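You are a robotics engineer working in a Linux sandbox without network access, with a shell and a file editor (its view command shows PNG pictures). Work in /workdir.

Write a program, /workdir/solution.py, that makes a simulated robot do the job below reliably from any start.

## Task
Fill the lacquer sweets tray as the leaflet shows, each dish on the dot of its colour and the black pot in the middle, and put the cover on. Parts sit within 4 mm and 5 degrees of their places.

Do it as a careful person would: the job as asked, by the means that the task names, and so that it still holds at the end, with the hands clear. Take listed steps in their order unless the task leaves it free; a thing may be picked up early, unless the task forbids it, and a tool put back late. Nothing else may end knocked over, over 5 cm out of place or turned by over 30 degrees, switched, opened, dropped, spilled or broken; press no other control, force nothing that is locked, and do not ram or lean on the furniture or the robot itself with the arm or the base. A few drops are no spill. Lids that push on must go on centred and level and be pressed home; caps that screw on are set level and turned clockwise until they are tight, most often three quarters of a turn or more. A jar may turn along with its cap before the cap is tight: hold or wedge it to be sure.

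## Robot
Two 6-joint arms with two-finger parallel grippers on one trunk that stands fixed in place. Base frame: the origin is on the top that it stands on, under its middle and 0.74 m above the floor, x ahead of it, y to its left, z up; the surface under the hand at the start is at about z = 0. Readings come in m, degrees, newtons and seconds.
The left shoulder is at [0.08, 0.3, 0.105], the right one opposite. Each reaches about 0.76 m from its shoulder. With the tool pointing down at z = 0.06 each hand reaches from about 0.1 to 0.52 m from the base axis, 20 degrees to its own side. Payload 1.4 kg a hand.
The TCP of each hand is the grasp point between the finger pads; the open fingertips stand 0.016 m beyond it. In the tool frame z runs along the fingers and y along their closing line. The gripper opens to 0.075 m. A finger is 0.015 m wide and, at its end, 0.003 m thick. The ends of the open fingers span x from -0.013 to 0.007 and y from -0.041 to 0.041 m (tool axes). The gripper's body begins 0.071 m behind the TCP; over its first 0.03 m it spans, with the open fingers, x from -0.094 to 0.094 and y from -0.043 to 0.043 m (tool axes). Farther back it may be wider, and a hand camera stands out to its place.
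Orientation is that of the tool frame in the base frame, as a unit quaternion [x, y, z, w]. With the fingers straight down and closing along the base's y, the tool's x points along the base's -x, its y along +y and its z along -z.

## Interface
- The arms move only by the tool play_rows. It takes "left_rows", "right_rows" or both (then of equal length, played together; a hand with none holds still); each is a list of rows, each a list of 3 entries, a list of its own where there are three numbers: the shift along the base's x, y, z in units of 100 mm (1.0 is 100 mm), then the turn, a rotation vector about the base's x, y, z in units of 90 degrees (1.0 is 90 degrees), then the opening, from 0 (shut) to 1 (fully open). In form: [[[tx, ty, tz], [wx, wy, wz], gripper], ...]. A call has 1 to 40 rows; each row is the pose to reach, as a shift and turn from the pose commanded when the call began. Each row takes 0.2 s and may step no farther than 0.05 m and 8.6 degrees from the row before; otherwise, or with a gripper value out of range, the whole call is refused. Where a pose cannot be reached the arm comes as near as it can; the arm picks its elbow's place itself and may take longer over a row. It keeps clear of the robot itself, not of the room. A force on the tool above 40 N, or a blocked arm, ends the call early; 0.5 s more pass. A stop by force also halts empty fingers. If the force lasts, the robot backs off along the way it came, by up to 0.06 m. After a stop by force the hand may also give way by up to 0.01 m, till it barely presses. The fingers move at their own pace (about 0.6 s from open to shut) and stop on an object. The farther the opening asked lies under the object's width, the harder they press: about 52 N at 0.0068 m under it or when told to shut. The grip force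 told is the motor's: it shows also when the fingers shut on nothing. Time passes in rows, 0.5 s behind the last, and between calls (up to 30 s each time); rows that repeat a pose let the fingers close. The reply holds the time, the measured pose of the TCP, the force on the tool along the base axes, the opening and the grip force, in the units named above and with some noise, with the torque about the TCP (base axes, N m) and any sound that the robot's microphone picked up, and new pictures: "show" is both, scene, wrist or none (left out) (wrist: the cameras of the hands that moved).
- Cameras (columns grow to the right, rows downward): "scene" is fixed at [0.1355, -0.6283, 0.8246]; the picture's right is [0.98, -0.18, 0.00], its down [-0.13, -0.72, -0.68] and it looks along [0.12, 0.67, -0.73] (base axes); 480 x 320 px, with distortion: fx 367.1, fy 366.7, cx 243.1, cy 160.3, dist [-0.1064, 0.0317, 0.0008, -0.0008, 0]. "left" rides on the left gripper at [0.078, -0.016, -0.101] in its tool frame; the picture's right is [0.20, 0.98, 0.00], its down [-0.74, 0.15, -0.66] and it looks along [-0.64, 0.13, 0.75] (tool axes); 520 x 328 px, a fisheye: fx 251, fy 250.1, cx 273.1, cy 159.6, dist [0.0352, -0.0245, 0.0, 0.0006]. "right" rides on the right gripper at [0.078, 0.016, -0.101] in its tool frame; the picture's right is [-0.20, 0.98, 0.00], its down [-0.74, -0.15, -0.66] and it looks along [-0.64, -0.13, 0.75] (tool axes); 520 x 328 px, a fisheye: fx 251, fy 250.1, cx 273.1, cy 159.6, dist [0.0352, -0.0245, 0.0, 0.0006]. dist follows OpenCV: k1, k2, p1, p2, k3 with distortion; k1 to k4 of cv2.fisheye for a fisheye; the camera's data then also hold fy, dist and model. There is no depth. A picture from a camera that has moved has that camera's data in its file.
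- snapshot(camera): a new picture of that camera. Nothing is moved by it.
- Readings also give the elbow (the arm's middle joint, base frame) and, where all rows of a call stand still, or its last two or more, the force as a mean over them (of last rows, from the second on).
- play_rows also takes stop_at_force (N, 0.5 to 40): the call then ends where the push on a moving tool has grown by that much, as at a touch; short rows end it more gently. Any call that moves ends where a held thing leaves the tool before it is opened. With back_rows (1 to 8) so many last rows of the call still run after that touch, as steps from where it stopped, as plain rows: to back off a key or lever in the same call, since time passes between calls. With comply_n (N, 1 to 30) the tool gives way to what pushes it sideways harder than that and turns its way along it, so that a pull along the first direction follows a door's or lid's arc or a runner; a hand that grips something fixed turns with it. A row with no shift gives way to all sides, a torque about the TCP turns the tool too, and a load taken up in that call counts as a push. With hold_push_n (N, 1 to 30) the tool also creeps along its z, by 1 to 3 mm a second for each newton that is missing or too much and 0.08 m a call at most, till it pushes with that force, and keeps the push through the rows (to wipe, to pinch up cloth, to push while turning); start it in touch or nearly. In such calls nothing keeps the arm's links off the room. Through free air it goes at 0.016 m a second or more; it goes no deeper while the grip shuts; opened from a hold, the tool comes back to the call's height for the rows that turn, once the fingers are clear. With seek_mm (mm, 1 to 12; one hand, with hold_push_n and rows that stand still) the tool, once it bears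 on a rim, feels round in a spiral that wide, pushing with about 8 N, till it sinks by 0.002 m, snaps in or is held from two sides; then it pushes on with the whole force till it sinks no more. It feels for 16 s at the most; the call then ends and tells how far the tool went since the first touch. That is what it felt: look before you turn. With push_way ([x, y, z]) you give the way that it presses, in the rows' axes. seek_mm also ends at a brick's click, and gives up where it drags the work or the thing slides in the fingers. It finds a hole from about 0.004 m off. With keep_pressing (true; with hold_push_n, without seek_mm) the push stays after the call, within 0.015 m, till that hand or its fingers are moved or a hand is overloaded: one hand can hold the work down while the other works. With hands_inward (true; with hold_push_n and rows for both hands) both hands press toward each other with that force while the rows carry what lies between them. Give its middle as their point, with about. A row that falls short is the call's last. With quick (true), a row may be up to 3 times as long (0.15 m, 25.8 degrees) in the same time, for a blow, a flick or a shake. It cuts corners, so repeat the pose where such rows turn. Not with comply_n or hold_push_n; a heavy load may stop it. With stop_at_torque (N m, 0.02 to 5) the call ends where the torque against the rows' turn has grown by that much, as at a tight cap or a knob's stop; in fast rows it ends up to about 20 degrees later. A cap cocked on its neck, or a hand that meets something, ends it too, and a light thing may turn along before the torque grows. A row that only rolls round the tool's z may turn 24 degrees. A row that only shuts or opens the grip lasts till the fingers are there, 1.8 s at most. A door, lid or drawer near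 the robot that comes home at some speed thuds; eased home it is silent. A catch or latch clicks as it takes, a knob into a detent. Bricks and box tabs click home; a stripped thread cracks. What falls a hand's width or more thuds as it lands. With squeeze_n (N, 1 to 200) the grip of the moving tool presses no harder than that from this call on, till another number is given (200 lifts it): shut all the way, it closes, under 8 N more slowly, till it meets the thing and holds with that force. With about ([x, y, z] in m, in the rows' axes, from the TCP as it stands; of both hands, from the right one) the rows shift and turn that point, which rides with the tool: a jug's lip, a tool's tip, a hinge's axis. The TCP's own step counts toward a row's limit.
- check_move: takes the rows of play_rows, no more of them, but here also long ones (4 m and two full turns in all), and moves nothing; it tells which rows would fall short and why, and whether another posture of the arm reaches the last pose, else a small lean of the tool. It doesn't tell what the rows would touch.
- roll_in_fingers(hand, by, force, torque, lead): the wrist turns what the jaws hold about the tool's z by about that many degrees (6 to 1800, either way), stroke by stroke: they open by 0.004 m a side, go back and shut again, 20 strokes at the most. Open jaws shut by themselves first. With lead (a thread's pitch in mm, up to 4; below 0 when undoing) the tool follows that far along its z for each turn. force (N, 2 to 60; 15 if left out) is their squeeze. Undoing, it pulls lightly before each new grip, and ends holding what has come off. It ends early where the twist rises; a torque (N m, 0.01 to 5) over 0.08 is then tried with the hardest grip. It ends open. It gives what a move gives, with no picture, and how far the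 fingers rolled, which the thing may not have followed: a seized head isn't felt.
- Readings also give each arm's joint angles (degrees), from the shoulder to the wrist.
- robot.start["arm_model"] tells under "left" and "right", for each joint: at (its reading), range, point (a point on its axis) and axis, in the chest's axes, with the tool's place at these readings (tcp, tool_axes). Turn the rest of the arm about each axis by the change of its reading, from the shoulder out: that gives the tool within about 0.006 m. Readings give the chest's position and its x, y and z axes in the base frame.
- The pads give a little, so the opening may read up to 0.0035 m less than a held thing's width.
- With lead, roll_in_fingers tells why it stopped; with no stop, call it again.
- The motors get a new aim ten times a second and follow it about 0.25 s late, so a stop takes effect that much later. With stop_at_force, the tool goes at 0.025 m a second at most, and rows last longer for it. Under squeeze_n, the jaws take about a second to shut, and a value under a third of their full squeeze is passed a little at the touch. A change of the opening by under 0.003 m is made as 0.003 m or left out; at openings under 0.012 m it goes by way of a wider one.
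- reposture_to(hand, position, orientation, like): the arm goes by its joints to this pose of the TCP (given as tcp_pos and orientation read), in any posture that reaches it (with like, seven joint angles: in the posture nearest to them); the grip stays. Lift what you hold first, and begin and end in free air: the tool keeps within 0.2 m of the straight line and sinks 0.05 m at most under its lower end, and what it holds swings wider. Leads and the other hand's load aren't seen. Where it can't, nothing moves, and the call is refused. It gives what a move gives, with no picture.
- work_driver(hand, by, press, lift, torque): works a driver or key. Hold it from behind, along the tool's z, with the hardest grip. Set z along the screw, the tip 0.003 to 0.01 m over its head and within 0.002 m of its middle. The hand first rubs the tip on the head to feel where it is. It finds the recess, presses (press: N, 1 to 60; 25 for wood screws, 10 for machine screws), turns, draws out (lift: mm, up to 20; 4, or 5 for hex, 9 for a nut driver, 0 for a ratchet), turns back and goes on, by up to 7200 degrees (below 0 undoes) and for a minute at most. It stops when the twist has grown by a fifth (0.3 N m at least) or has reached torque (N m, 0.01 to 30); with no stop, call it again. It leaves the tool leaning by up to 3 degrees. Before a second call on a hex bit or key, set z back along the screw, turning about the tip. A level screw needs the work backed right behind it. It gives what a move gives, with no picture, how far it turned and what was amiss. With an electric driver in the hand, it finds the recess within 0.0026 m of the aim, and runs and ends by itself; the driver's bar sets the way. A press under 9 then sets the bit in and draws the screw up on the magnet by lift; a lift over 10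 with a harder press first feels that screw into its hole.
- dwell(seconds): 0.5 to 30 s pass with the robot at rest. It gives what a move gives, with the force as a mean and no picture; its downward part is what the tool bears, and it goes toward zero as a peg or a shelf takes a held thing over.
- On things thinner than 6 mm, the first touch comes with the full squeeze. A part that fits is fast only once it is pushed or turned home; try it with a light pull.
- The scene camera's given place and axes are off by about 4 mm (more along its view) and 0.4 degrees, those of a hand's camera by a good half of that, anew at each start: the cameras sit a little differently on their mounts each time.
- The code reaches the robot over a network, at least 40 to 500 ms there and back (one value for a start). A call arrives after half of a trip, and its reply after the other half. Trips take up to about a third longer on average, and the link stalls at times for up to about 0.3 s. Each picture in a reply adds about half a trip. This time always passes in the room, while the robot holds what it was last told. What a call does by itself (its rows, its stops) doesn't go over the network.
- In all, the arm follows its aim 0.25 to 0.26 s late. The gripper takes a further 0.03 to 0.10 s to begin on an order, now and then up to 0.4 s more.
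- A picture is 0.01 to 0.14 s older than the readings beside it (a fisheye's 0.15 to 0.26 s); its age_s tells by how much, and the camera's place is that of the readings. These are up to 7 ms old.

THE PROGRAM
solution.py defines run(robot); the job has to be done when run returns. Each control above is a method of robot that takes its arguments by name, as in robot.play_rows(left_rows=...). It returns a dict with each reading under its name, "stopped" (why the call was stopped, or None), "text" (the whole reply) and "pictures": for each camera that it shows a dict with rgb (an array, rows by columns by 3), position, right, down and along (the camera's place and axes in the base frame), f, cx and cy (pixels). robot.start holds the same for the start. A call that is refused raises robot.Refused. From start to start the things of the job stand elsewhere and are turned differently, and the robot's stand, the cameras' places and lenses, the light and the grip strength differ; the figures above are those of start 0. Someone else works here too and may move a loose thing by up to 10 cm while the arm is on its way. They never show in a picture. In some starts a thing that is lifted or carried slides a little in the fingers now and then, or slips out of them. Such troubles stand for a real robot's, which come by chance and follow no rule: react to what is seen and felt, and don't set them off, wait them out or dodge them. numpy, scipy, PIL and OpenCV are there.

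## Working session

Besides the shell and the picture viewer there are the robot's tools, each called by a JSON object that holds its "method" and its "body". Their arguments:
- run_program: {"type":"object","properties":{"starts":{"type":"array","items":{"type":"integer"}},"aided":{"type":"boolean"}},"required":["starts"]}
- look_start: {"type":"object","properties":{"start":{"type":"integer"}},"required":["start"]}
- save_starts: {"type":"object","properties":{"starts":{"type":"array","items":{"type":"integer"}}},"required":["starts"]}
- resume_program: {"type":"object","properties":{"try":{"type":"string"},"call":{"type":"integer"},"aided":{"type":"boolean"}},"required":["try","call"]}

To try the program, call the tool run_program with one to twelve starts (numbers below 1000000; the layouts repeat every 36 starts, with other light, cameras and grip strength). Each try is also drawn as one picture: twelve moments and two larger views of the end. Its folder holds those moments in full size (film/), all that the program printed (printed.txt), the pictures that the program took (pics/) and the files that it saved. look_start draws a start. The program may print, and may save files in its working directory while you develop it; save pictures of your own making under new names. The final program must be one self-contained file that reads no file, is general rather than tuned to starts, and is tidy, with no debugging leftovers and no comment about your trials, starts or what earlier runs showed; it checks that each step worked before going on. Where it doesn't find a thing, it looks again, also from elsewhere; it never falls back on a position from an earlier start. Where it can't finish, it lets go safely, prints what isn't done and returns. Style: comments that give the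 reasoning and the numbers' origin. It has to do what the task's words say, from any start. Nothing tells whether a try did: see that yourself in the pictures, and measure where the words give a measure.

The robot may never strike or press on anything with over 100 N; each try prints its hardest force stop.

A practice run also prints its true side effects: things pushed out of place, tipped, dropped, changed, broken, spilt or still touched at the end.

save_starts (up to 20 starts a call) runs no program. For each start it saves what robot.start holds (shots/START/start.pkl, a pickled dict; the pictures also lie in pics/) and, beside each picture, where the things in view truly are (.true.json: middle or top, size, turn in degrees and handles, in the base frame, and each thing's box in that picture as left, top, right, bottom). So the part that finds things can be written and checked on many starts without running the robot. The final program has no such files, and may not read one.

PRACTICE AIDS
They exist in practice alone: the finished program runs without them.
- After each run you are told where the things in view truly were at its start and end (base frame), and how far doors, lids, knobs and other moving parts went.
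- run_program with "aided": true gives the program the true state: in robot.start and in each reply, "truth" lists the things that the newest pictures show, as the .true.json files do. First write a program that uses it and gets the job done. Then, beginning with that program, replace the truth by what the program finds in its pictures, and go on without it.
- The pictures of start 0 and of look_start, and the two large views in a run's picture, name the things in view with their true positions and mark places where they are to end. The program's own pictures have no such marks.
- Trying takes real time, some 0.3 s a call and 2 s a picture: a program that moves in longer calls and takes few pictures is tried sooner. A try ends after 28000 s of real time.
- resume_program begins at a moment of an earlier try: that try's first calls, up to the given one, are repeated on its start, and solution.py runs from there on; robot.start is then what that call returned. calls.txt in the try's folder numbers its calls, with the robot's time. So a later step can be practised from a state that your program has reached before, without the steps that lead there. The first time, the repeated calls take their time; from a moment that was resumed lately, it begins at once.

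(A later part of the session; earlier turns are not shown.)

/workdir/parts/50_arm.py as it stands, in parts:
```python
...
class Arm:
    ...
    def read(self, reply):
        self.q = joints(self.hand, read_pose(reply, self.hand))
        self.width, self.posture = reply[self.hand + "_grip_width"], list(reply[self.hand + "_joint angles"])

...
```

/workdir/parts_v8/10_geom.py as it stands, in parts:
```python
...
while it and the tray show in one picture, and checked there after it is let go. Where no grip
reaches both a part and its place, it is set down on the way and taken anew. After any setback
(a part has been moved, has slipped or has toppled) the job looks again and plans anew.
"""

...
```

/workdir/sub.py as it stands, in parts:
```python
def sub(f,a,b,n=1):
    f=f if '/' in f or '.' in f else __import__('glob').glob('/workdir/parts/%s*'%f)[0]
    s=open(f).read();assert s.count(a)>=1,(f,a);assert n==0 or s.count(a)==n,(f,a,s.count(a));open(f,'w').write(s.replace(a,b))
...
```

```bash
cd /workdir && python3 - <<'E'
exec(open('sub.py').read())
sub('10',"""reaches both a part and its place, it is set down on the way and taken anew. After any setback
(a part has been moved, has slipped or has toppled) the job looks again and plans anew.
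""","""reaches both a part and its place, it is set down on the way and taken anew; one that stands too
near the robot for any grip is first pushed into the open. After any setback (a part has been moved,
has slipped or has toppled) the job looks again and plans anew.
""")
E
sed -n 40,131p parts/10_geom.py; cat parts/15_kin.py parts/20_shapes.py
```

```text
def shift(x=0.0, y=0.0, z=0.0):
    return np.array([[1, 0, 0, x], [0, 1, 0, y], [0, 0, 1, z], [0, 0, 0, 1.0]])


def inv(T):
    out = np.eye(4)
    out[:3, :3] = T[:3, :3].T
    out[:3, 3] = -T[:3, :3].T @ T[:3, 3]
    return out


def to_pose(v):
    """Pose (or stack of poses) from [rotation vector, shift]."""
    v = np.asarray(v, float)
    T = np.zeros(v.shape[:-1] + (4, 4))
    T[..., :3, :3] = Rotation.from_rotvec(v[..., :3]).as_matrix()
    T[..., :3, 3], T[..., 3, 3] = v[..., 3:], 1
    return T


def to_vector(T):
    return np.concatenate([Rotation.from_matrix(T[..., :3, :3]).as_rotvec(), T[..., :3, 3]], -1)


def apply(T, points):
    return points @ np.swapaxes(T[..., :3, :3], -1, -2) + T[..., None, :3, 3]


def unit(v):
    return v / (np.linalg.norm(v, axis=-1, keepdims=True) + 1e-12)


def wrap(a, period=2 * np.pi):
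    return (a + period / 2) % period - period / 2


def yaw_of(T):
    return np.arctan2(T[1, 0] - T[0, 1], T[0, 0] + T[1, 1])


def tilt_of(T):
    return np.arccos(np.clip(T[2, 2], -1, 1))


def levelled(T, z=0.0):
    return shift(T[0, 3], T[1, 3], z) @ rot_z(yaw_of(T))


def spread(tilt, yaw, xy, z):
    """Standard deviations of a pose, given in degrees and millimetres."""
    return np.array([tilt * DEG, tilt * DEG, yaw * DEG, xy / 1000, xy / 1000, z / 1000])


def hexagon(apothem):
    a = np.arange(6) * 60 * DEG
    return np.c_[np.cos(a), np.sin(a)] * apothem / np.cos(30 * DEG)


def at_height(outline, z):
    return np.c_[outline, np.full(len(outline), z)]


class Solid:
    """A convex solid, for sight lines and clearances."""

    def __init__(self, corners):
        self.corners = np.array(corners, float)
        planes = ConvexHull(self.corners).equations
        self.planes = planes[np.unique(planes.round(5) + 0.0, axis=0, return_index=True)[1]]

    def distance(self, points):
        """Distance from the solid, negative inside; too small near corners, which is safe."""
        return (points @ self.planes[:, :3].T + self.planes[:, 3]).max(-1)

    def hides(self, eye, points, margin):
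        """Which sight lines from the eye to the points pass through the solid."""
        a = self.planes[:, :3] @ eye + self.planes[:, 3] - margin
        b = points @ self.planes[:, :3].T + self.planes[:, 3] - margin
        t = a / np.where(np.abs(a - b) < 1e-12, 1e-12, a - b)
        enters = np.where((a > 0) & (b <= 0), t, 0).max(-1)
        leaves = np.where((a <= 0) & (b > 0), t, 1).min(-1)
        return (enters < leaves) & ~((a > 0) & (b > 0)).any(-1)


def prism(outline, bottom, top):
    return Solid(np.vstack([at_height(outline, bottom), at_height(outline, top)]))


def box(x, y, z):
    return Solid(list(itertools.product(x, y, z)))

# ---------------------------------------------------------------- the arms
# Link lengths are those of robot.start["arm_model"]. Joints here: base yaw, shoulder, elbow,
# wrist pitch, wrist side-swing and roll, the last two being zero with the tool in the arm's plane.

HANDS = ("left", "right")
SIDE = {"left": 1, "right": -1}
UPPER, FOREARM, WRIST, HAND, CRANK, SHOULDER = 0.264, 0.2522, 0.0739, 0.1664, 0.0439, 0.020
ELBOW_BEND = 13.76 * DEG
DOWN = rot_y(np.pi)  # the tool pointing down, with its camera toward -x
# The joints' ranges less a margin for corrections; the elbow also stays short of straight.
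LOWEST = np.array([-135, -80, 24, -86, -80, -116]) * DEG
HIGHEST = np.array([135, 112, 168, 87, 80, 116]) * DEG


def foot(hand):
    return np.array([0.06, 0.3 * SIDE[hand], 0.105])


def links(hand, q):
    """Frames at the shoulder, the elbow, the wrist's pitch joint, its cross point and the TCP."""
    shoulder = shift(*foot(hand)) @ rot_z(q[0]) @ shift(SHOULDER)
    elbow = shoulder @ rot_y(q[1]) @ shift(z=UPPER)
    wrist = elbow @ rot_y(q[2] - ELBOW_BEND) @ shift(z=FOREARM)
    cross = wrist @ rot_y(q[3] + ELBOW_BEND) @ shift(z=WRIST)
    return shoulder, elbow, wrist, cross, cross @ rot_x(q[4]) @ rot_z(q[5]) @ shift(CRANK, 0, HAND)


def forward(hand, q):
    return links(hand, q)[-1]


def joints(hand, T):
    """Elbow-up joint angles for tool poses; beyond the arm's length they leave it straight."""
    x, y, z = np.moveaxis(T[..., :3, 3] - T[..., :3, :3] @ [CRANK, 0, HAND] - foot(hand), -1, 0)
    yaw = np.arctan2(y, x)
    c, s = np.cos(yaw)[..., None], np.sin(yaw)[..., None]
    outward, sideways = c * T[..., 0, :3] + s * T[..., 1, :3], c * T[..., 1, :3] - s * T[..., 0, :3]
    pitch = np.arctan2(outward[..., 2], T[..., 2, 2]) % (2 * np.pi)
    r, z = np.hypot(x, y) - SHOULDER - WRIST * np.sin(pitch), z - WRIST * np.cos(pitch)
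    bend = np.arccos(np.clip((r * r + z * z - UPPER ** 2 - FOREARM ** 2) / (2 * UPPER * FOREARM), -1, 1))
    shoulder = np.arctan2(r, z) - np.arctan2(FOREARM * np.sin(bend), UPPER + FOREARM * np.cos(bend))
    elbow = bend + ELBOW_BEND
    swing, roll = -np.arcsin(np.clip(sideways[..., 2], -1, 1)), np.arctan2(sideways[..., 0], sideways[..., 1])
    return np.stack([yaw, shoulder, elbow, pitch - shoulder - elbow, swing, roll], -1)


def read_pose(reply, hand):
    T = shift(*reply[hand + "_tcp_pos"])
    T[:3, :3] = Rotation.from_quat(reply[hand + "_orientation"]).as_matrix()
    return T


def to_polar(hand, T):
    """A tool pose as bearing and distance from the arm's foot, height, twist about the vertical
    (counted from the bearing) and two angles of tilt. Straight lines in these keep a load level."""
    x, y = T[:2, 3] - foot(hand)[:2]
    bearing, twist = np.arctan2(y, x), yaw_of(T @ DOWN)
    return np.r_[bearing, np.hypot(x, y), T[2, 3], wrap(twist - bearing), to_vector(rot_z(-twist) @ T @ DOWN)[:2]]


def from_polar(hand, bearing, distance, z, twist=0.0, tilt_x=0.0, tilt_y=0.0):
    place = shift(*foot(hand)[:2], z) @ rot_z(bearing) @ shift(distance) @ rot_z(twist)
    return place @ to_pose([tilt_x, tilt_y, 0, 0, 0, 0]) @ DOWN


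# ---------------------------------------------------------------- the parts
# Every part's frame lies in the middle of its underside. A hexagon has corners on its x axis,
# and a dish has its long side toward +y. Sizes are measured from close views of the parts.

DOTS = ["red", "yellow", "green", "orange", "blue", "white"]  # anticlockwise from the tray's +y
STEPS = ["yellow", "red", "orange", "green", "white", "blue", "pot", "cover"]  # the leaflet's order
FLOOR = 0.0075       # top of the tray's plate; the dishes, the pot and the cover all stand on it
RIM_TOP = 0.0233
DOT_CIRCLE = 0.0582  # from the tray's middle to a dot, which is also the middle of its dish
DISH_TOP, POT_TOP, COVER_TOP, KNOB_TOP = 0.036, 0.056, 0.064, 0.090

COLOURS = DOTS + ["black", "table", "gold", "pale", "any", "none", "light"]


def dish_outline(inset=0.0):
    """94 x 57 mm, with sides at 60 degrees."""
    y, slope = 0.0285 - inset, np.tan(30 * DEG)
    middle = 0.047 - 0.0285 * slope - inset / np.cos(30 * DEG)
    return np.array([[middle + y * slope, y], [-middle - y * slope, y],
                     [-middle + y * slope, -y], [middle - y * slope, -y]])


def sides(outline):
    """Ends and outward normal of each side of an anticlockwise outline."""
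    for a, b in zip(outline, np.roll(outline, -1, 0)):
        yield a, b, unit(np.array([b[1] - a[1], a[0] - b[0], 0.0]))


def along(a, b, step, trim=0.0):
    length = np.linalg.norm(b - a)
    count = max(1, int(round((length - 2 * trim) / step)))
    t = (trim + (np.arange(count) + 0.5) / count * (length - 2 * trim)) / length
    return a + t[:, None] * (b - a)


class Samples:
    """Points on a part's surface, each with the colour that belongs there. A point shows only
    where its `front` faces the eye and its `back`, if it has one, faces away."""

    def __init__(self):
        self.columns = {}

    def add(self, points, colour, weight=1.0, front=UP, back=(0, 0, 0), way=UP, side=UP):
        n = len(points)
        new = dict(point=points, colour=np.full(n, COLOURS.index(colour)), weight=np.full(n, weight))
        for name, vector in dict(front=front, back=back, way=way, side=side).items():
            new[name] = np.broadcast_to(np.array(vector, float), (n, 3))
        for name, values in new.items():
            self.columns[name] = np.concatenate([self.columns.get(name, values[:0]), values])

    def __getitem__(self, name):
        return self.columns[name]

    def facing(self, eye):
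        """Cosine between each front and its sight line; zero where the point does not show."""
        point = self["point"]
        front, back = (eye @ self[side].T - (point * self[side]).sum(1) for side in ("front", "back"))
        distance = np.sqrt((eye * eye).sum(-1, keepdims=True) - 2 * eye @ point.T + (point * point).sum(1))
        return np.maximum(front, 0) * (back <= 0) / distance


class Shape:
    """What a part looks like. Patches (colours on it) and the halo (table around it) find it
    roughly; edges, each with a known colour on one side, then place it to a fraction of a pixel."""

    def __init__(self, colour, outline, height, turns, step):
        self.colour, self.outline, self.height, self.turns, self.step = colour, outline, height, turns, step
        self.radius = np.linalg.norm(outline, axis=1).max()
        self.symmetries = np.array([rot_z(2 * np.pi * k / turns) for k in range(turns)])
        self.solids = [prism(outline, 0, height)]  # what must not be hit
        self.screens = list(self.solids)           # what cannot be seen through
        self.masks = list(self.solids)             # what lies in front of everything else when it is held
        self.twins = [np.eye(4)]                   # poses in which it looks nearly the same
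        self.patches, self.halo, self.edges = Samples(), Samples(), Samples()

    def line(self, a, b, colour, side, **kind):
        self.edges.add(along(a, b, self.step, 0.002), colour, way=unit(b - a), side=side, **kind)

    def border(self, outline, z, colour, inward, weight=1.0):
        """Edges all round an outline, with the colour inside or outside of it."""
        for a, b, normal in sides(outline):
            self.line(np.r_[a, z], np.r_[b, z], colour, -normal if inward else normal, weight=weight)

    def band(self, outline, z, colour, weight=1.0):
        for a, b, _ in sides(outline):
            self.patches.add(along(np.r_[a, z], np.r_[b, z], 3 * self.step), colour, weight)

    def walls(self, top, colour, levels=(0.3, 0.7), foot=0.5):
        """Upright walls on the outline. Their feet lie in shadow and so count less. Black lacquer
        mirrors whatever is near, so its edges can have any colour."""
        faces = list(sides(self.outline))
        outer, rim = ("any", "any") if colour == "black" else (colour, "light")
        for i, (a, b, normal) in enumerate(faces):
            a0, b0, a1, b1 = np.r_[a, 0], np.r_[b, 0], np.r_[a, top], np.r_[b, top]
            way, before, after = unit(b0 - a0), faces[i - 1][2], faces[(i + 1) % len(faces)][2]
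            self.line(a1, b1, outer, -normal, back=normal)
            self.line(a1, b1, rim, -normal, front=normal, back=-UP, weight=0.5)
            self.line(a0, b0, outer, UP, front=normal, back=-UP, weight=foot)
            self.line(a0, a1, outer, way, front=normal, back=before, weight=0.7)
            self.line(b0, b1, outer, -way, front=normal, back=after, weight=0.7)
            for level in levels:
                points = along(a0, b0, 3 * self.step) + level * top * UP
                self.patches.add(points, colour, front=normal)
            for start, end, other in ((a1, b1, UP), (a0, b0, -UP), (a0, a1, before)):
                points = along(start, end, 3 * self.step) + 0.0045 * unit(normal + other)
                self.halo.add(points, colour, front=normal, back=other)
                self.halo.add(points, colour, front=other, back=normal)

    def underside(self, colour):
        """What shows only of a part that has fallen over."""
        edge = "any" if colour == "black" else colour
        for a, b, normal in sides(self.outline):
            self.line(np.r_[a, self.height], np.r_[b, self.height], edge, -UP, front=normal, back=UP)
            self.line(np.r_[a, 0], np.r_[b, 0], edge, -normal, front=-UP, back=normal)


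def ring_solids(section):
    """A hexagonal ring as six solids, from its section's (apothem, height) corners."""
    return [Solid([(*corner * apothem, z) for corner in (a, b) for apothem, z in section])
            for a, b, _ in sides(hexagon(1.0))]


def dish_shape(colour):
    shape = Shape(colour, dish_outline(), DISH_TOP, 1, 0.003)
    # It is a triangle with one corner cut off, so a third of a turn nearly matches.
    shape.twins = [shift(y=0.001) @ rot_z(a * DEG) @ shift(y=-0.001) for a in (0, 120, 240)]
    shape.walls(DISH_TOP, colour)
    shape.underside(colour)
    shape.border(dish_outline(0.0028), DISH_TOP, colour, inward=False)  # the rim's inner edge
    shape.band(dish_outline(0.0014), DISH_TOP, colour)
    shape.band(dish_outline(0.012), DISH_TOP, "none")  # sweets: anything but table or dish
    return shape


def red_on_red():
    """On the red tray the red dish stands out only by its pale sweets."""
    shape = dish_shape("red")
    shape.colour, shape.patches, shape.halo = "pale", Samples(), Samples()
    shape.band(dish_outline(0.0014), DISH_TOP, "red", 0.5)
    for inset in (0.012, 0.019):
        shape.band(dish_outline(inset), DISH_TOP - 0.006, "pale", 2.0)
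    for a, b, _ in sides(dish_outline(-0.004)):
        shape.halo.add(along(np.r_[a, DISH_TOP], np.r_[b, DISH_TOP], 0.01), "pale")
    return shape


def pot_shape():
    shape = Shape("black", hexagon(0.025), POT_TOP, 6, 0.002)
    shape.walls(POT_TOP, "black", levels=(0.2, 0.5, 0.8))
    shape.underside("black")
    shape.band(hexagon(0.012), POT_TOP, "red", 2.0)  # the melon seeds
    return shape


def cover_shape():
    shape = Shape("red", hexagon(0.0985), COVER_TOP, 6, 0.006)
    shape.walls(COVER_TOP, "red", foot=0.3)
    shape.border(hexagon(0.080), COVER_TOP, "red", inward=False)  # the window
    shape.band(hexagon(0.090), COVER_TOP, "red", 2.0)
    shape.patches.add(at_height(hexagon(0.005), KNOB_TOP), "gold", 2.0)
    for a, b, _ in sides(hexagon(0.060)):
        shape.halo.add(along(np.r_[a, COVER_TOP], np.r_[b, COVER_TOP], 0.02), "red")
    knob = prism(hexagon(0.013), COVER_TOP, KNOB_TOP)
    shape.solids.append(knob)
    shape.masks = [knob] + ring_solids(list(itertools.product((0.080, 0.0985), (COVER_TOP - 0.003, COVER_TOP))))
    shape.screens = shape.masks + ring_solids(list(itertools.product((0.093, 0.0985), (0, COVER_TOP))))
    return shape


def tray_shape(filled=()):
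    """The tray; for the rough search its dishes, if it has any yet, count as a part of it."""
    shape = Shape("red", hexagon(0.1028), FLOOR, 1, 0.005)
    shape.solids.append(prism(hexagon(0.0922), FLOOR, RIM_TOP))
    shape.screens = ring_solids(list(itertools.product((0.0892, 0.0908), (FLOOR, RIM_TOP - 0.001))))
    shape.twins = [rot_z(k * 60 * DEG) for k in range(6)]
    skyline = FLOOR + DISH_TOP if filled else RIM_TOP
    for a, b, normal in sides(shape.outline):
        shape.line(np.r_[a, FLOOR], np.r_[b, FLOOR], "red", -normal, back=normal, weight=1.5)
        shape.line(np.r_[a, 0], np.r_[b, 0], "red", UP, front=normal)
        for z, back in ((skyline, normal), (0, -normal)):
            shape.halo.add(along(np.r_[a, z], np.r_[b, z], 0.015) + 0.006 * normal, "red", back=back)
        ledge = along(np.r_[0.95 * a, FLOOR], np.r_[0.95 * b, FLOOR], 0.015)
        shape.patches.add(ledge, "red", 0.7, back=-normal - 0.3 * UP)
    # The rim has a gold cap shaped like a steep roof: two eaves and a ridge.
    for a, b, normal in sides(hexagon(1.0)):
        for sign, apothem in ((-1, 0.0880), (1, 0.0923)):
            roof, other = (unit(s * normal + 0.45 * UP) for s in (sign, -sign))
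            uphill = UP - 0.45 * sign * normal
            eave = 0.0184 - 0.0006 * sign
            shape.line(np.r_[apothem * a, eave], np.r_[apothem * b, eave], "gold", uphill,
                       front=roof, weight=0.6)
            shape.line(np.r_[0.0904 * a, RIM_TOP], np.r_[0.0904 * b, RIM_TOP], "gold", -uphill,
                       front=roof, back=other, weight=0.7)
    angles = np.arange(20) * 18 * DEG
    ring = np.c_[np.cos(angles), np.sin(angles), 0 * angles]
    for colour in DOTS:
        place = seat(colour)
        centre = place[:3, 3] + 0.0008 * UP
        if colour in filled:
            for a, b, _ in sides(dish_outline(0.0014)):
                shape.patches.add(apply(place, along(np.r_[a, DISH_TOP], np.r_[b, DISH_TOP], 0.012)), colour)
            continue
        shape.patches.add(centre + 0.006 * ring[::4], colour, 2.0)
        shape.patches.add(centre + 0.021 * ring[::2], "red", 0.5)
        if colour != "red":  # the red dot hardly stands out from the lacquer
            shape.edges.add(centre + 0.0135 * ring, "red", way=np.cross(UP, ring), side=ring)
    return shape


def leaflet_shape():
    """An A3 card leaning back by 27 degrees, with its foot along x and its face toward -y."""
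    shape = Shape("white", np.array([(-0.21, 0), (0.21, 0), (0.21, 0.193), (-0.21, 0.193)]), 0.265, 1, 0.02)
    top = np.array([0, 0.134, 0.265])
    shape.solids = shape.screens = [Solid([*at_height(shape.outline, 0), top + [0.21, 0, 0], top - [0.21, 0, 0]])]
    face, corner = unit(np.cross([1, 0, 0], top)), np.array([0.21, 0, 0])
    for level in (0.03, 0.25, 0.5, 0.75, 0.97):
        shape.patches.add(along(-corner, corner, 0.02) + level * top, "white", 2.0 if level < 0.1 else 1.0, face)
    shape.halo.add(along(-corner, corner, 0.02) - [0, 0.012, 0], "white")
    for sign in (-1, 1):
        shape.halo.add(along(0 * top, 0.5 * top, 0.02) + sign * 1.07 * corner, "white")
    return shape


def seat(name):
    """Where a part belongs, in the tray's frame."""
    if name in DOTS:
        return rot_z(DOTS.index(name) * 60 * DEG) @ shift(0, DOT_CIRCLE, FLOOR)
    return shift(z=FLOOR)


SHAPES = {colour: dish_shape(colour) for colour in DOTS}
SHAPES.update(pot=pot_shape(), cover=cover_shape(), tray=tray_shape(), leaflet=leaflet_shape())
RED_ON_RED = red_on_red()

# The mast between the arms, which leans back from its socket, and each arm's base plate and column.
MAST = Solid([*at_height(hexagon(0.03), 0.09), *at_height(hexagon(0.03) - [0.13, 0], 0.6)])
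FIXTURES = [MAST, prism(hexagon(0.055), 0, 0.09)]
for _x, _y, _ in map(foot, HANDS):
    FIXTURES += [box((_x - 0.04, _x + 0.04), (_y - 0.10, _y + 0.10), (0, 0.02)),
                 prism(hexagon(0.035) + [_x, _y], 0, 0.10)]
```

```bash
cd /workdir && cat parts/30_vision.py parts/40_estimate.py
```

```text
# ---------------------------------------------------------------- seeing

TABLE_LOW, TABLE_HIGH = np.array([-0.04, -0.72]), np.array([0.74, 0.72])  # where things can stand


def ramp(value, zero, one):
    return np.clip((value - zero) / (one - zero), 0, 1)


def pick(image, pixels):
    """The image's values at fractional pixel positions."""
    flat = pixels.reshape(-1, 2).astype(np.float32)
    grid = np.zeros((-(-len(flat) // 1024) * 1024, 2), np.float32)  # remap wants a modest 2-D grid
    grid[:len(flat)] = flat
    values = cv2.remap(image, grid.reshape(-1, 1024, 2), None, cv2.INTER_LINEAR)
    return values.reshape(len(grid), -1)[:len(flat)].reshape(pixels.shape[:-1] + image.shape[2:])


def finger(width, sign):
    """One finger in the tool frame: a wedge that leans back toward the wrist's roll axis."""
    corners = [(0.007, 0, 0.016), (-0.003, 0, 0.016), (0.007, 0.003, 0.016), (-0.003, 0.003, 0.016),
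               (-0.014, 0, 0.006), (0.022, 0, -0.071), (0.022, 0.019, -0.066),
               (-0.062, 0, -0.062), (-0.045, 0.030, -0.071)]
    return Solid([(x, sign * (width / 2 + y), z) for x, y, z in corners])


class Jaws:
    """Both fingers, as things that stand in the camera's way."""

    def __init__(self, width):
        self.screens = [finger(width, sign) for sign in (-1, 1)]


class View:
    """One picture, with the camera's pose and a map of how well each pixel matches each colour."""

    TABLE = np.array([100.0, 135.0, 105.0])  # the green top under neutral light
    RAYS = {}

    def __init__(self, picture):
        self.focus = np.array([picture["f"], picture["fy"]])
        self.centre = np.array([picture["cx"], picture["cy"]])
        self.lens, self.fisheye = np.array(picture["dist"], float), picture["model"] == "fisheye"
        axes = np.array([picture["right"], picture["down"], picture["along"]], float).T
        self.read = shift(*picture["position"])
        self.read[:3, :3] = Rotation.from_matrix(axes).as_matrix()
        self.pose = self.read
        self.hand, self.q = None, None  # the arm that took it, and its joint readings
        self.carried = []               # shape and pose (camera frame) of a part in the fingers
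        self.rgb = picture["rgb"].astype(np.float32)
        self.rays = self.pixel_rays()
        self.open = np.ones(self.rgb.shape[:2], np.float32)  # zero where the robot is in the way
        self.open[:3], self.open[-3:], self.open[:, :3], self.open[:, -3:] = 0, 0, 0, 0
        if self.fisheye:
            self.open[self.rays[..., 2] < np.cos(58 * DEG)] = 0  # the lens's dark border

    def project(self, points):
        """Pixels of points in the camera's frame."""
        k = self.lens
        if self.fisheye:
            x, y, z = np.moveaxis(points, -1, 0)
            radius = np.sqrt(x * x + y * y) + 1e-12
            angle = np.minimum(np.arctan2(radius, z), 1.5)
            s = angle * angle
            gain = angle * (1 + s * (k[0] + s * (k[1] + s * (k[2] + s * k[3])))) / radius
            return np.stack([x * gain, y * gain], -1) * self.focus + self.centre
        flat = np.clip(points[..., :2] / np.maximum(points[..., 2:], 1e-3), -1.5, 1.5)
        x, y, s = flat[..., 0], flat[..., 1], (flat ** 2).sum(-1)
        gain = 1 + s * (k[0] + s * (k[1] + s * k[4]))
        return np.stack([x * gain + 2 * k[2] * x * y + k[3] * (s + 2 * x * x),
                         y * gain + 2 * k[3] * x * y + k[2] * (s + 2 * y * y)], -1) * self.focus + self.centre

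    def pixel_rays(self):
        key = (*self.focus, *self.centre, *self.lens)
        if key not in self.RAYS:
            height, width = self.rgb.shape[:2]
            pixels = np.dstack(np.meshgrid(np.arange(width), np.arange(height))).reshape(-1, 1, 2)
            K = np.array([[self.focus[0], 0, self.centre[0]], [0, self.focus[1], self.centre[1]], [0, 0, 1]])
            undistort = cv2.fisheye.undistortPoints if self.fisheye else cv2.undistortPoints
            flat = undistort(pixels.astype(float), K, self.lens).reshape(height, width, 2)
            self.RAYS[key] = unit(np.dstack([flat, np.ones((height, width))]))
        return self.RAYS[key]

    def ground(self, z):
        """Where each pixel's ray meets the level z."""
        rays = self.rays @ self.pose[:3, :3].T
        return self.pose[:2, 3] + rays[..., :2] * (self.pose[2, 3] - z) / np.maximum(-rays[..., 2:], 1e-3)

    def mask(self, solid, T, grow):
        """Pixels covered by a solid at the pose T in the camera's frame."""
        corners = apply(T, solid.corners)
        t = np.linspace(0, 1, 7)[:, None, None, None]
        points = (corners[:, None] * t + corners[None] * (1 - t)).reshape(-1, 3)  # edges look curved
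        points = points[points[:, 2] > 0.01]
        covered = np.zeros(self.open.shape, np.uint8)
        if len(points) > 2:
            hull = cv2.convexHull(self.project(points).round().astype(np.int32))
            cv2.fillConvexPoly(covered, hull, 1)
            if grow:
                cv2.polylines(covered, [hull], True, 1, 2 * grow)
        return covered > 0

    def classify(self):
        """Balance the colours on the table, then rate each pixel. Glare only adds white, so
        hue is trusted more than saturation or brightness."""
        smooth = cv2.GaussianBlur(self.rgb, (0, 0), 0.7)
        ground = self.ground(0)
        on_top = (np.abs(ground - [0.33, 0]) < [0.33, 0.65]).all(-1) & (self.open > 0)
        share = smooth / (smooth.sum(-1, keepdims=True) + 1)
        greenish = (on_top & (share[..., 1] > share[..., 0] + 0.02) & (share[..., 1] > share[..., 2] + 0.03)
                    & (share[..., 0] > 0.24) & (smooth[..., 1] > 45))
        top = np.median(smooth[greenish], 0) if greenish.sum() > 500 else self.TABLE
        gain = (self.TABLE / top).astype(np.float32)
        self.image = smooth * gain
        hsv = cv2.cvtColor(cv2.GaussianBlur(self.rgb, (0, 0), 1.0) * gain, cv2.COLOR_RGB2HSV)
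        hue, sat, value = hsv[..., 0], hsv[..., 1], hsv[..., 2] / self.TABLE[1]

        def near(centre, full, none):
            return ramp(np.abs(wrap(hue - centre, 360)), none, full)

        vivid = ramp(sat * value, 0.06, 0.13)
        maps = dict(
            red=near(357, 12, 22) * ramp(sat, 0.15, 0.40) * vivid,
            yellow=near(50, 9, 19) * ramp(sat, 0.25, 0.50) * vivid,
            green=near(140, 25, 40) * ramp(sat, 0.33, 0.52) * vivid,
            orange=near(23, 8, 16) * ramp(sat, 0.25, 0.50) * vivid,
            blue=near(213, 20, 40) * ramp(sat, 0.25, 0.50) * vivid,
            white=ramp(sat, 0.20, 0.10) * ramp(value, 0.35, 0.55),
            black=ramp(value, 0.45, 0.25) * ramp(sat * value, 0.16, 0.09),
            table=near(128, 25, 45) * ramp(sat, 0.06, 0.14) * ramp(sat, 0.52, 0.38) * ramp(value, 0.2, 0.35),
            gold=near(38, 14, 30) * ramp(sat, 0.25, 0.50) * vivid,
            pale=ramp(sat, 0.50, 0.30) * ramp(value, 0.45, 0.75) * (1 - near(128, 25, 45) * ramp(sat, 0.10, 0.18)),
            any=0 * value, light=np.log(value + 0.1))
        maps["none"] = 1 - np.maximum(maps["table"], maps["black"] * 0.5)
        self.maps = np.stack([maps[colour] for colour in COLOURS]).astype(np.float32)
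        return self

    def rate(self, colour, pixels):
        """How well each pixel matches the colour that goes with it."""
        height, width = self.open.shape
        column, row = np.clip(pixels[..., 0], 0, width - 1), np.clip(pixels[..., 1], 0, height - 1)
        return pick(self.maps.reshape(-1, width), np.stack([column, row + colour * height], -1))

    def texture(self):
        """The picture's fine detail, evened out so that a change of light matters little."""
        grey = np.log(self.rgb + 20).mean(-1)
        detail = cv2.GaussianBlur(grey, (0, 0), 1) - cv2.GaussianBlur(grey, (0, 0), 3)
        return detail / np.sqrt(cv2.GaussianBlur(detail ** 2, (0, 0), 6) + 1e-4)

    def still_shows(self, pattern):
        """Whether a piece of an earlier picture's texture is still in its place, to within a pixel."""
        scores = cv2.matchTemplate(np.pad(self.texture(), 12), pattern, cv2.TM_CCORR)
        return scores[11:14, 11:14].max() >= max(scores.max(), 0.25 * (pattern ** 2).sum())

    def shows(self, points, others):
        """Which points (in the camera's frame) are in the picture and not behind other things."""
        shows = pick(self.open, self.project(points)) > 0.99
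        for shape, T in others:
            back = inv(T)
            for solid in shape.screens:  # slightly shrunk, so that nothing hides its own edges
                shows &= ~solid.hides(back[:3, 3], apply(back, points), -0.0003)
        return shows


def match(view, shape, poses):
    """How well a part at each of these poses (camera frame) explains the colours, from 0 to 1.
    Hidden points count as a little evidence against, so that nothing is found where it cannot be seen."""
    eyes = -np.einsum("nij,ni->nj", poses[:, :3, :3], poses[:, :3, 3])
    score = 1
    for samples in (shape.patches, shape.halo):
        pixels = view.project(apply(poses, samples["point"]))
        facing, rating = samples.facing(eyes), view.rate(samples["colour"], pixels)
        if samples is shape.halo:
            facing = facing > 0
            rating = 0.5 * (1 - rating) + 0.5 * view.rate(COLOURS.index("table"), pixels)
        weight, shown = facing * samples["weight"], pick(view.open, pixels)
        score = score * (weight * shown * rating).sum(1) / ((weight * (0.8 * shown + 0.2)).sum(1) + 1e-9)
    return score


def search(view, shape, seeds, scatter, rng, rest=np.eye(4)):
    """Best pose near the seeds: keep the best, scatter copies of them ever less, and repeat.
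    A part that is not upright is scattered in a frame in which it has the pose `rest`."""
    poses = np.array(seeds)
    twins = shape.twins if rest[2, 2] > 0.5 else [np.eye(4), rot_z(np.pi)]
    for narrowing in (1, 0.7, 0.5, 0.3, 0.2, 0.1):
        copies = poses[rng.integers(len(poses), size=max(500, 2 * len(poses)))]
        copies[::3] = copies[::3] @ rng.choice(twins, len(copies[::3]))
        copies = copies @ to_pose(rng.normal(size=(len(copies), 6)) * scatter * narrowing)
        poses = np.concatenate([poses, copies])
        scores = match(view, shape, poses @ rest)
        poses = poses[np.argsort(-scores)[:25]]
    return poses[0] @ rest, scores.max()


class Fit:
    """A pose in the camera's frame, its information matrix (part's frame), the share of the
    visible edges that the picture bears out, and their summed weight."""

    def __init__(self, pose, information, support, amount):
        self.pose, self.information, self.support, self.amount = pose, information, support, amount
        self.match = 0.0

    def merit(self):
        """Colours and edges both have to agree, on enough of the part."""
        return self.match * self.support * min(1.0, self.amount / 40)


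def visible_edges(view, group, T, others):
    """The edge points of a group that show: place, pixel, direction and normal in the picture
    (toward the side of known colour), colour and weight."""
    rows, screens = [], list(others) + [(shape, T @ place) for shape, place, _ in group]
    for shape, place, trust in group:
        edges, P = shape.edges, T @ place
        points, eye = apply(P, edges["point"]), inv(P)[:3, 3]
        facing = edges.facing(eye)
        keep = facing > 0.03
        keep[keep] = view.shows(points[keep], screens)
        pixels = view.project(points[keep])
        way, side = (view.project(points[keep] + 0.001 * edges[name][keep] @ P[:3, :3].T) - pixels
                     for name in ("way", "side"))
        normal = unit(way)[:, ::-1] * [1, -1]
        normal *= np.sign((normal * side).sum(1))[:, None]
        # Glossy walls seen at a grazing angle mirror their surroundings.
        weight = trust * edges["weight"][keep] * ramp(facing[keep], 0, 0.3)
        rows.append((apply(place, edges["point"][keep]), pixels, way, normal, edges["colour"][keep], weight))
    return [np.concatenate(column) for column in zip(*rows)]


def colour_steps(view, pixels, way, normal, colour, reach):
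    """Where along each normal the colour changes fastest, and how much each such step looks
    like the edge: it has to be clear and to have the part's colour on the right side, with
    another colour or a darker shade of it on the other. Where glare has bleached the part, it is
    enough that the table ends there. For black parts any step counts, and most one from the
    table to something darker."""
    offsets = np.arange(-reach - 2.5, reach + 2.6, 0.5)
    line = pixels[:, None] + offsets[:, None] * normal[:, None]
    profile = sum(pick(view.image, line + t * way[:, None]) for t in (-1, 0, 1)) / 3
    rating = view.rate(colour[:, None], line)
    light, table = (view.rate(COLOURS.index(name), line) for name in ("light", "table"))
    step = np.linalg.norm(profile[:, 5:-3] - profile[:, 3:-5], axis=-1)
    left, mid, right = step[:, :-2], step[:, 1:-1], step[:, 2:]
    peak = (mid >= left) & (mid > right)
    where = offsets[5:-5] + 0.25 * (left - right) / np.minimum(left - 2 * mid + right, -1e-6) * peak
    inside, outside = np.s_[:, 9:-1], np.s_[:, 1:-9]
    lighter = light[inside] - light[outside]
    coloured = np.max([ramp(rating[inside] - rating[outside], 0.0, 0.35),
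                       ramp(rating[inside], 0.2, 0.8) * ramp(lighter, 0.05, 0.25),
                       0.8 * ramp(table[outside] - table[inside], 0.2, 0.7)], axis=0)
    black = np.maximum(0.7, ramp(table[outside], 0.3, 0.8) * ramp(lighter, -0.1, -0.3))
    right_way = np.where(colour[:, None] == COLOURS.index("any"), black, coloured)
    return where, peak * ramp(mid, 2, 9) * (0.05 + 0.95 * right_way) * pick(view.open, line[:, 5:-5])


def fit_edges(view, group, start, prior, sigma, others=(), reaches=(8, 6, 4, 3, 2.5, 2.5)):
    """Fit a rigid group of (shape, pose in the group, weight) to the picture's edges.

    All colour steps within reach pull on an edge point, nearer ones more, and the reach shrinks
    as the pose settles. `prior` with `sigma` holds what the picture does not tell."""
    T = start
    for reach in reaches:
        points, pixels, way, normal, colour, weight = visible_edges(view, group, T, others)
        if len(points) < 12:
            return Fit(T, np.zeros((6, 6)), 0.0, 0.0)
        where, strength = colour_steps(view, pixels, way, normal, colour, reach)
        moved = T @ to_pose(1e-4 * np.eye(6))
        slopes = ((view.project(apply(moved, points)) - pixels) * normal).sum(-1).T / 1e-4
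        change, pull = np.zeros(6), np.diag(sigma ** -2.0)
        off_prior = to_vector(inv(prior) @ T)
        for width in np.linspace(reach / 2, reach / 3, 4):
            miss = where - (slopes @ change)[:, None]
            belief = strength * np.exp(-0.5 * (miss / width) ** 2)
            belief /= belief.sum(1, keepdims=True) + 0.15
            # Neighbouring points err together, so each counts as good to only 1.5 px.
            information = (slopes.T * weight * belief.sum(1)) @ slopes / 1.5 ** 2
            gradient = slopes.T @ (weight * (belief * where).sum(1)) / 1.5 ** 2
            change = np.linalg.solve(information + pull, gradient - pull @ off_prior)
        T = T @ to_pose(change)
    agrees = (strength * (np.abs(miss) < 1.2)).max(1)
    return Fit(T, information, (agrees * weight).sum() / weight.sum(), (agrees * weight).sum())


def fit_in_hand(view, name, tool, width, seen, fresh):
    """Fit a held part that was last at the pose `seen`; `tool` is the tool's pose (both in the
    camera's frame). A fresh grip lies within a millimetre or two of the plan. Later the part can
    slide down between the pads, or swing about them if it is knocked. Rims in the background
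    lend false edges, so the wilder of two poses is believed only if it explains clearly more."""
    up = (view.pose @ tool)[2, :3]
    pivot = tool @ rot_y(np.arctan2(up[0], up[2]))  # between the pads, with its z upward
    place = inv(pivot) @ seen
    jaws = [(Jaws(width + 0.008), tool)]  # set wide, so that the edges between them stay in sight
    twist = 4 if name == "cover" else 1.2 if fresh else 0.4  # the knob is round

    def best_of(drops, swings, swing, sideways, down):
        sigma = np.r_[np.array([twist, swing, twist]) * DEG, sideways, 0.0025 if fresh else 0.0004, down]
        starts = [pivot @ shift(z=-drop) @ rot_y(angle * DEG) for drop in drops for angle in swings]
        return max((fit_edges(view, [(SHAPES[name], place, 1.0)], start, start, sigma, jaws) for start in starts),
                   key=lambda fit: fit.support)

    if fresh:
        best = best_of([0], [0], 1.2, 0.0015, 0.0015)
    else:
        best = best_of([0.001, 0.005, 0.009, 0.013], [0], 2.5, 0.001, 0.003)
    if best.support < (0.45 if fresh else 0.8):
        knocked = best_of([-0.004, 0.004], [-22, -10, 0, 10, 22], 10, 0.005, 0.005)
        if knocked.support > 1.2 * best.support + 0.03:
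            best = knocked
    best.pose = best.pose @ place
    return best


def shows_lid(view, name, T, z):
    """Whether a part's end face at this height is its lid; None if the picture does not tell.
    The pot's seeds are red. Sweets mottle a dish's lid by over 6 %, twice as much as grain does its bottom."""
    points = np.vstack([at_height(share * SHAPES[name].outline, z) for share in np.linspace(0.1, 0.75, 6)])
    points = np.vstack([points + t * (np.roll(points, 1, 0) - points) for t in np.linspace(0, 1, 6, endpoint=False)])
    pixels = view.project(apply(T, points))
    shows = pick(view.open, pixels) > 0.99
    if shows.mean() < 0.5:
        return None
    colours, flat = pick(view.image, pixels[shows]), np.c_[points[shows, :2], np.ones(shows.sum())]
    if name == "pot":
        red, glare = np.percentile(colours @ [1, -0.5, -0.5], 80) > 9, colours.mean() > 120
        return None if glare and not red else red
    uneven = colours - flat @ np.linalg.lstsq(flat, colours, rcond=None)[0]
    return np.abs(uneven).mean() > 0.045 * (colours.mean() + 30)


def lid_outward(view, name, fit):
    """A part has the same outline either way up, but only its lid shows what is in it.
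    Turn the fit over if need be; tell whether either face showed well enough to decide."""
    height, eye = SHAPES[name].height, inv(fit.pose)[:3, 3]
    at_lid = eye[2] > height
    if max(eye[2] - height, -eye[2]) < 0.25 * np.linalg.norm(eye):
        return False
    lid = shows_lid(view, name, fit.pose, height * at_lid)
    if lid is not None and lid != at_lid:
        fit.pose = fit.pose @ shift(z=height) @ rot_y(np.pi)
    return lid is not None


def blobs(view, shape, ignore):
    """Likely places of a part: for each blob of its colour, the points of the table under it."""
    ground = view.ground(0.6 * shape.height)
    inside = ((ground > TABLE_LOW) & (ground < TABLE_HIGH)).all(-1)
    mask = (view.maps[COLOURS.index(shape.colour)] > 0.5) & (view.open > 0) & inside & ~ignore
    joined = cv2.morphologyEx(mask.astype(np.uint8), cv2.MORPH_CLOSE, np.ones((5, 5), np.uint8))
    _, labels, stats, _ = cv2.connectedComponentsWithStats(joined)
    found = []
    for label in 1 + np.argsort(-stats[1:, cv2.CC_STAT_AREA])[:5]:
        points = ground[labels == label]
        if len(points) >= 15 and np.ptp(points, axis=0).max() > 0.6 * shape.radius:
            found.append(points)
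    return found


# ---------------------------------------------------------------- where things truly are


class Estimate:
    """Kalman filter over the arms' errors and the places of the things that lie flat on the table.

    The joint readings are off by some degrees, so every fitted part also calibrates the arm that
    saw it. Per arm the state holds constant joint offsets, offsets that hold only near the present
    posture (play and sag), and the camera's slip on its mount; per part x, y and yaw."""

    STEADY = np.array([0.6, 0.7, 0.7, 2.6, 2.0, 2.8]) * DEG
    PASSING = np.array([0.25, 0.35, 0.35, 0.35, 0.3, 0.3]) * DEG
    SLOTS = {name: 36 + 3 * i for i, name in enumerate(STEPS + ["tray"])}

    def __init__(self, start):
        poses = {hand: read_pose(start, hand) for hand in HANDS}
        self.mounts = {hand: inv(poses[hand]) @ View(start["pictures"][hand]).read for hand in HANDS}
        self.homes = {hand: joints(hand, poses[hand]) for hand in HANDS}
        arm = np.r_[self.STEADY, self.PASSING, spread(0.25, 0.25, 1.5, 1.5)]
        self.x = np.zeros(36 + 3 * len(self.SLOTS))
        self.P = np.diag(np.r_[arm, arm, np.ones(3 * len(self.SLOTS))] ** 2)
        self.posture = dict(self.homes)

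    def offsets(self, hand, x=None):
        i, x = 18 * HANDS.index(hand), self.x if x is None else x
        return x[i:i + 6] + x[i + 6:i + 12]

    def mount(self, hand, x=None):
        i, x = 18 * HANDS.index(hand), self.x if x is None else x
        return self.mounts[hand] @ to_pose(x[i + 12:i + 18])

    def zero(self, hand, x=None):
        """The arms are zeroed at home: there the steady offsets turn the tool but do not move it."""
        i, x, home = 18 * HANDS.index(hand), self.x if x is None else x, self.homes[hand]
        return shift(*(forward(hand, home) - forward(hand, home + x[i:i + 6]))[:3, 3])

    def tool(self, hand, q, x=None):
        """The true pose that goes with these joint readings."""
        return self.zero(hand, x) @ forward(hand, q + self.offsets(hand, x))

    def readings(self, hand, T):
        """The joint readings that go with these true poses."""
        return joints(hand, inv(self.zero(hand)) @ T) - self.offsets(hand)

    def camera(self, hand, q, x=None):
        return self.tool(hand, q, x) @ self.mount(hand, x)

    def part(self, name, x=None):
        i, x = self.SLOTS[name], self.x if x is None else x
        return shift(x[i], x[i + 1]) @ rot_z(x[i + 2])

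    def arrive(self, hand, q):
        """The farther the arm has moved, the less of its passing error stays."""
        kept = 0.9 * np.exp(-np.abs(q - self.posture[hand]).max() / (50 * DEG))
        self.posture[hand] = q
        rows = 18 * HANDS.index(hand) + np.arange(6, 12)
        self.x[rows] *= kept
        self.P[rows] *= kept
        self.P[:, rows] *= kept
        self.P[rows, rows] += (1 - kept ** 2) * self.PASSING ** 2

    def put(self, name, T):
        """Start a part afresh at about this pose."""
        rows = self.SLOTS[name] + np.arange(3)
        self.x[rows] = T[0, 3], T[1, 3], yaw_of(T)
        self.P[rows], self.P[:, rows] = 0, 0
        self.P[rows, rows] = 0.05 ** 2, 0.05 ** 2, 0.3 ** 2

    def loosen(self, name):
        """Allow for a part having been nudged."""
        rows = self.SLOTS[name] + np.arange(3)
        self.P[rows, rows] += 0.002 ** 2, 0.002 ** 2, DEG ** 2

    def observe(self, name, hand, q, fit):
        """Take in a fit, unless it contradicts the state; tell whether it was taken."""
        noise = 4 * np.linalg.inv(fit.information + np.eye(6)) + np.diag(spread(0.4, 0.2, 0.3, 0.4) ** 2)
        if name != "tray":  # small parts give their distance less surely
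            sight = unit(inv(fit.pose)[:3, 3])
            noise[3:, 3:] += np.outer(sight, sight) * (0.012 * np.linalg.norm(fit.pose[:3, 3])) ** 2
        seen = fit.pose @ nearest_turn(name, fit.pose, inv(self.camera(hand, q)) @ self.part(name))

        def miss(x):
            return to_vector(inv(seen) @ inv(self.camera(hand, q, x)) @ self.part(name, x))

        residual, H = miss(self.x), np.zeros((6, len(self.x)))
        for i in np.r_[18 * HANDS.index(hand) + np.arange(18), self.SLOTS[name] + np.arange(3)]:
            H[:, i] = (miss(self.x + 1e-5 * np.eye(len(self.x))[i]) - residual) / 1e-5
        S = H @ self.P @ H.T + noise
        if residual @ np.linalg.solve(S, residual) > 30:  # six degrees of freedom
            return False
        gain = np.linalg.solve(S, H @ self.P).T
        self.x -= gain @ residual
        self.P -= gain @ S @ gain.T
        return True


def nearest_turn(name, T, goal):
    """The turn of a symmetric part that brings its pose T nearest to the goal."""
    period = 2 * np.pi / SHAPES[name].turns
    angle = yaw_of(inv(T) @ goal)
    return rot_z(angle - wrap(angle, period))
```

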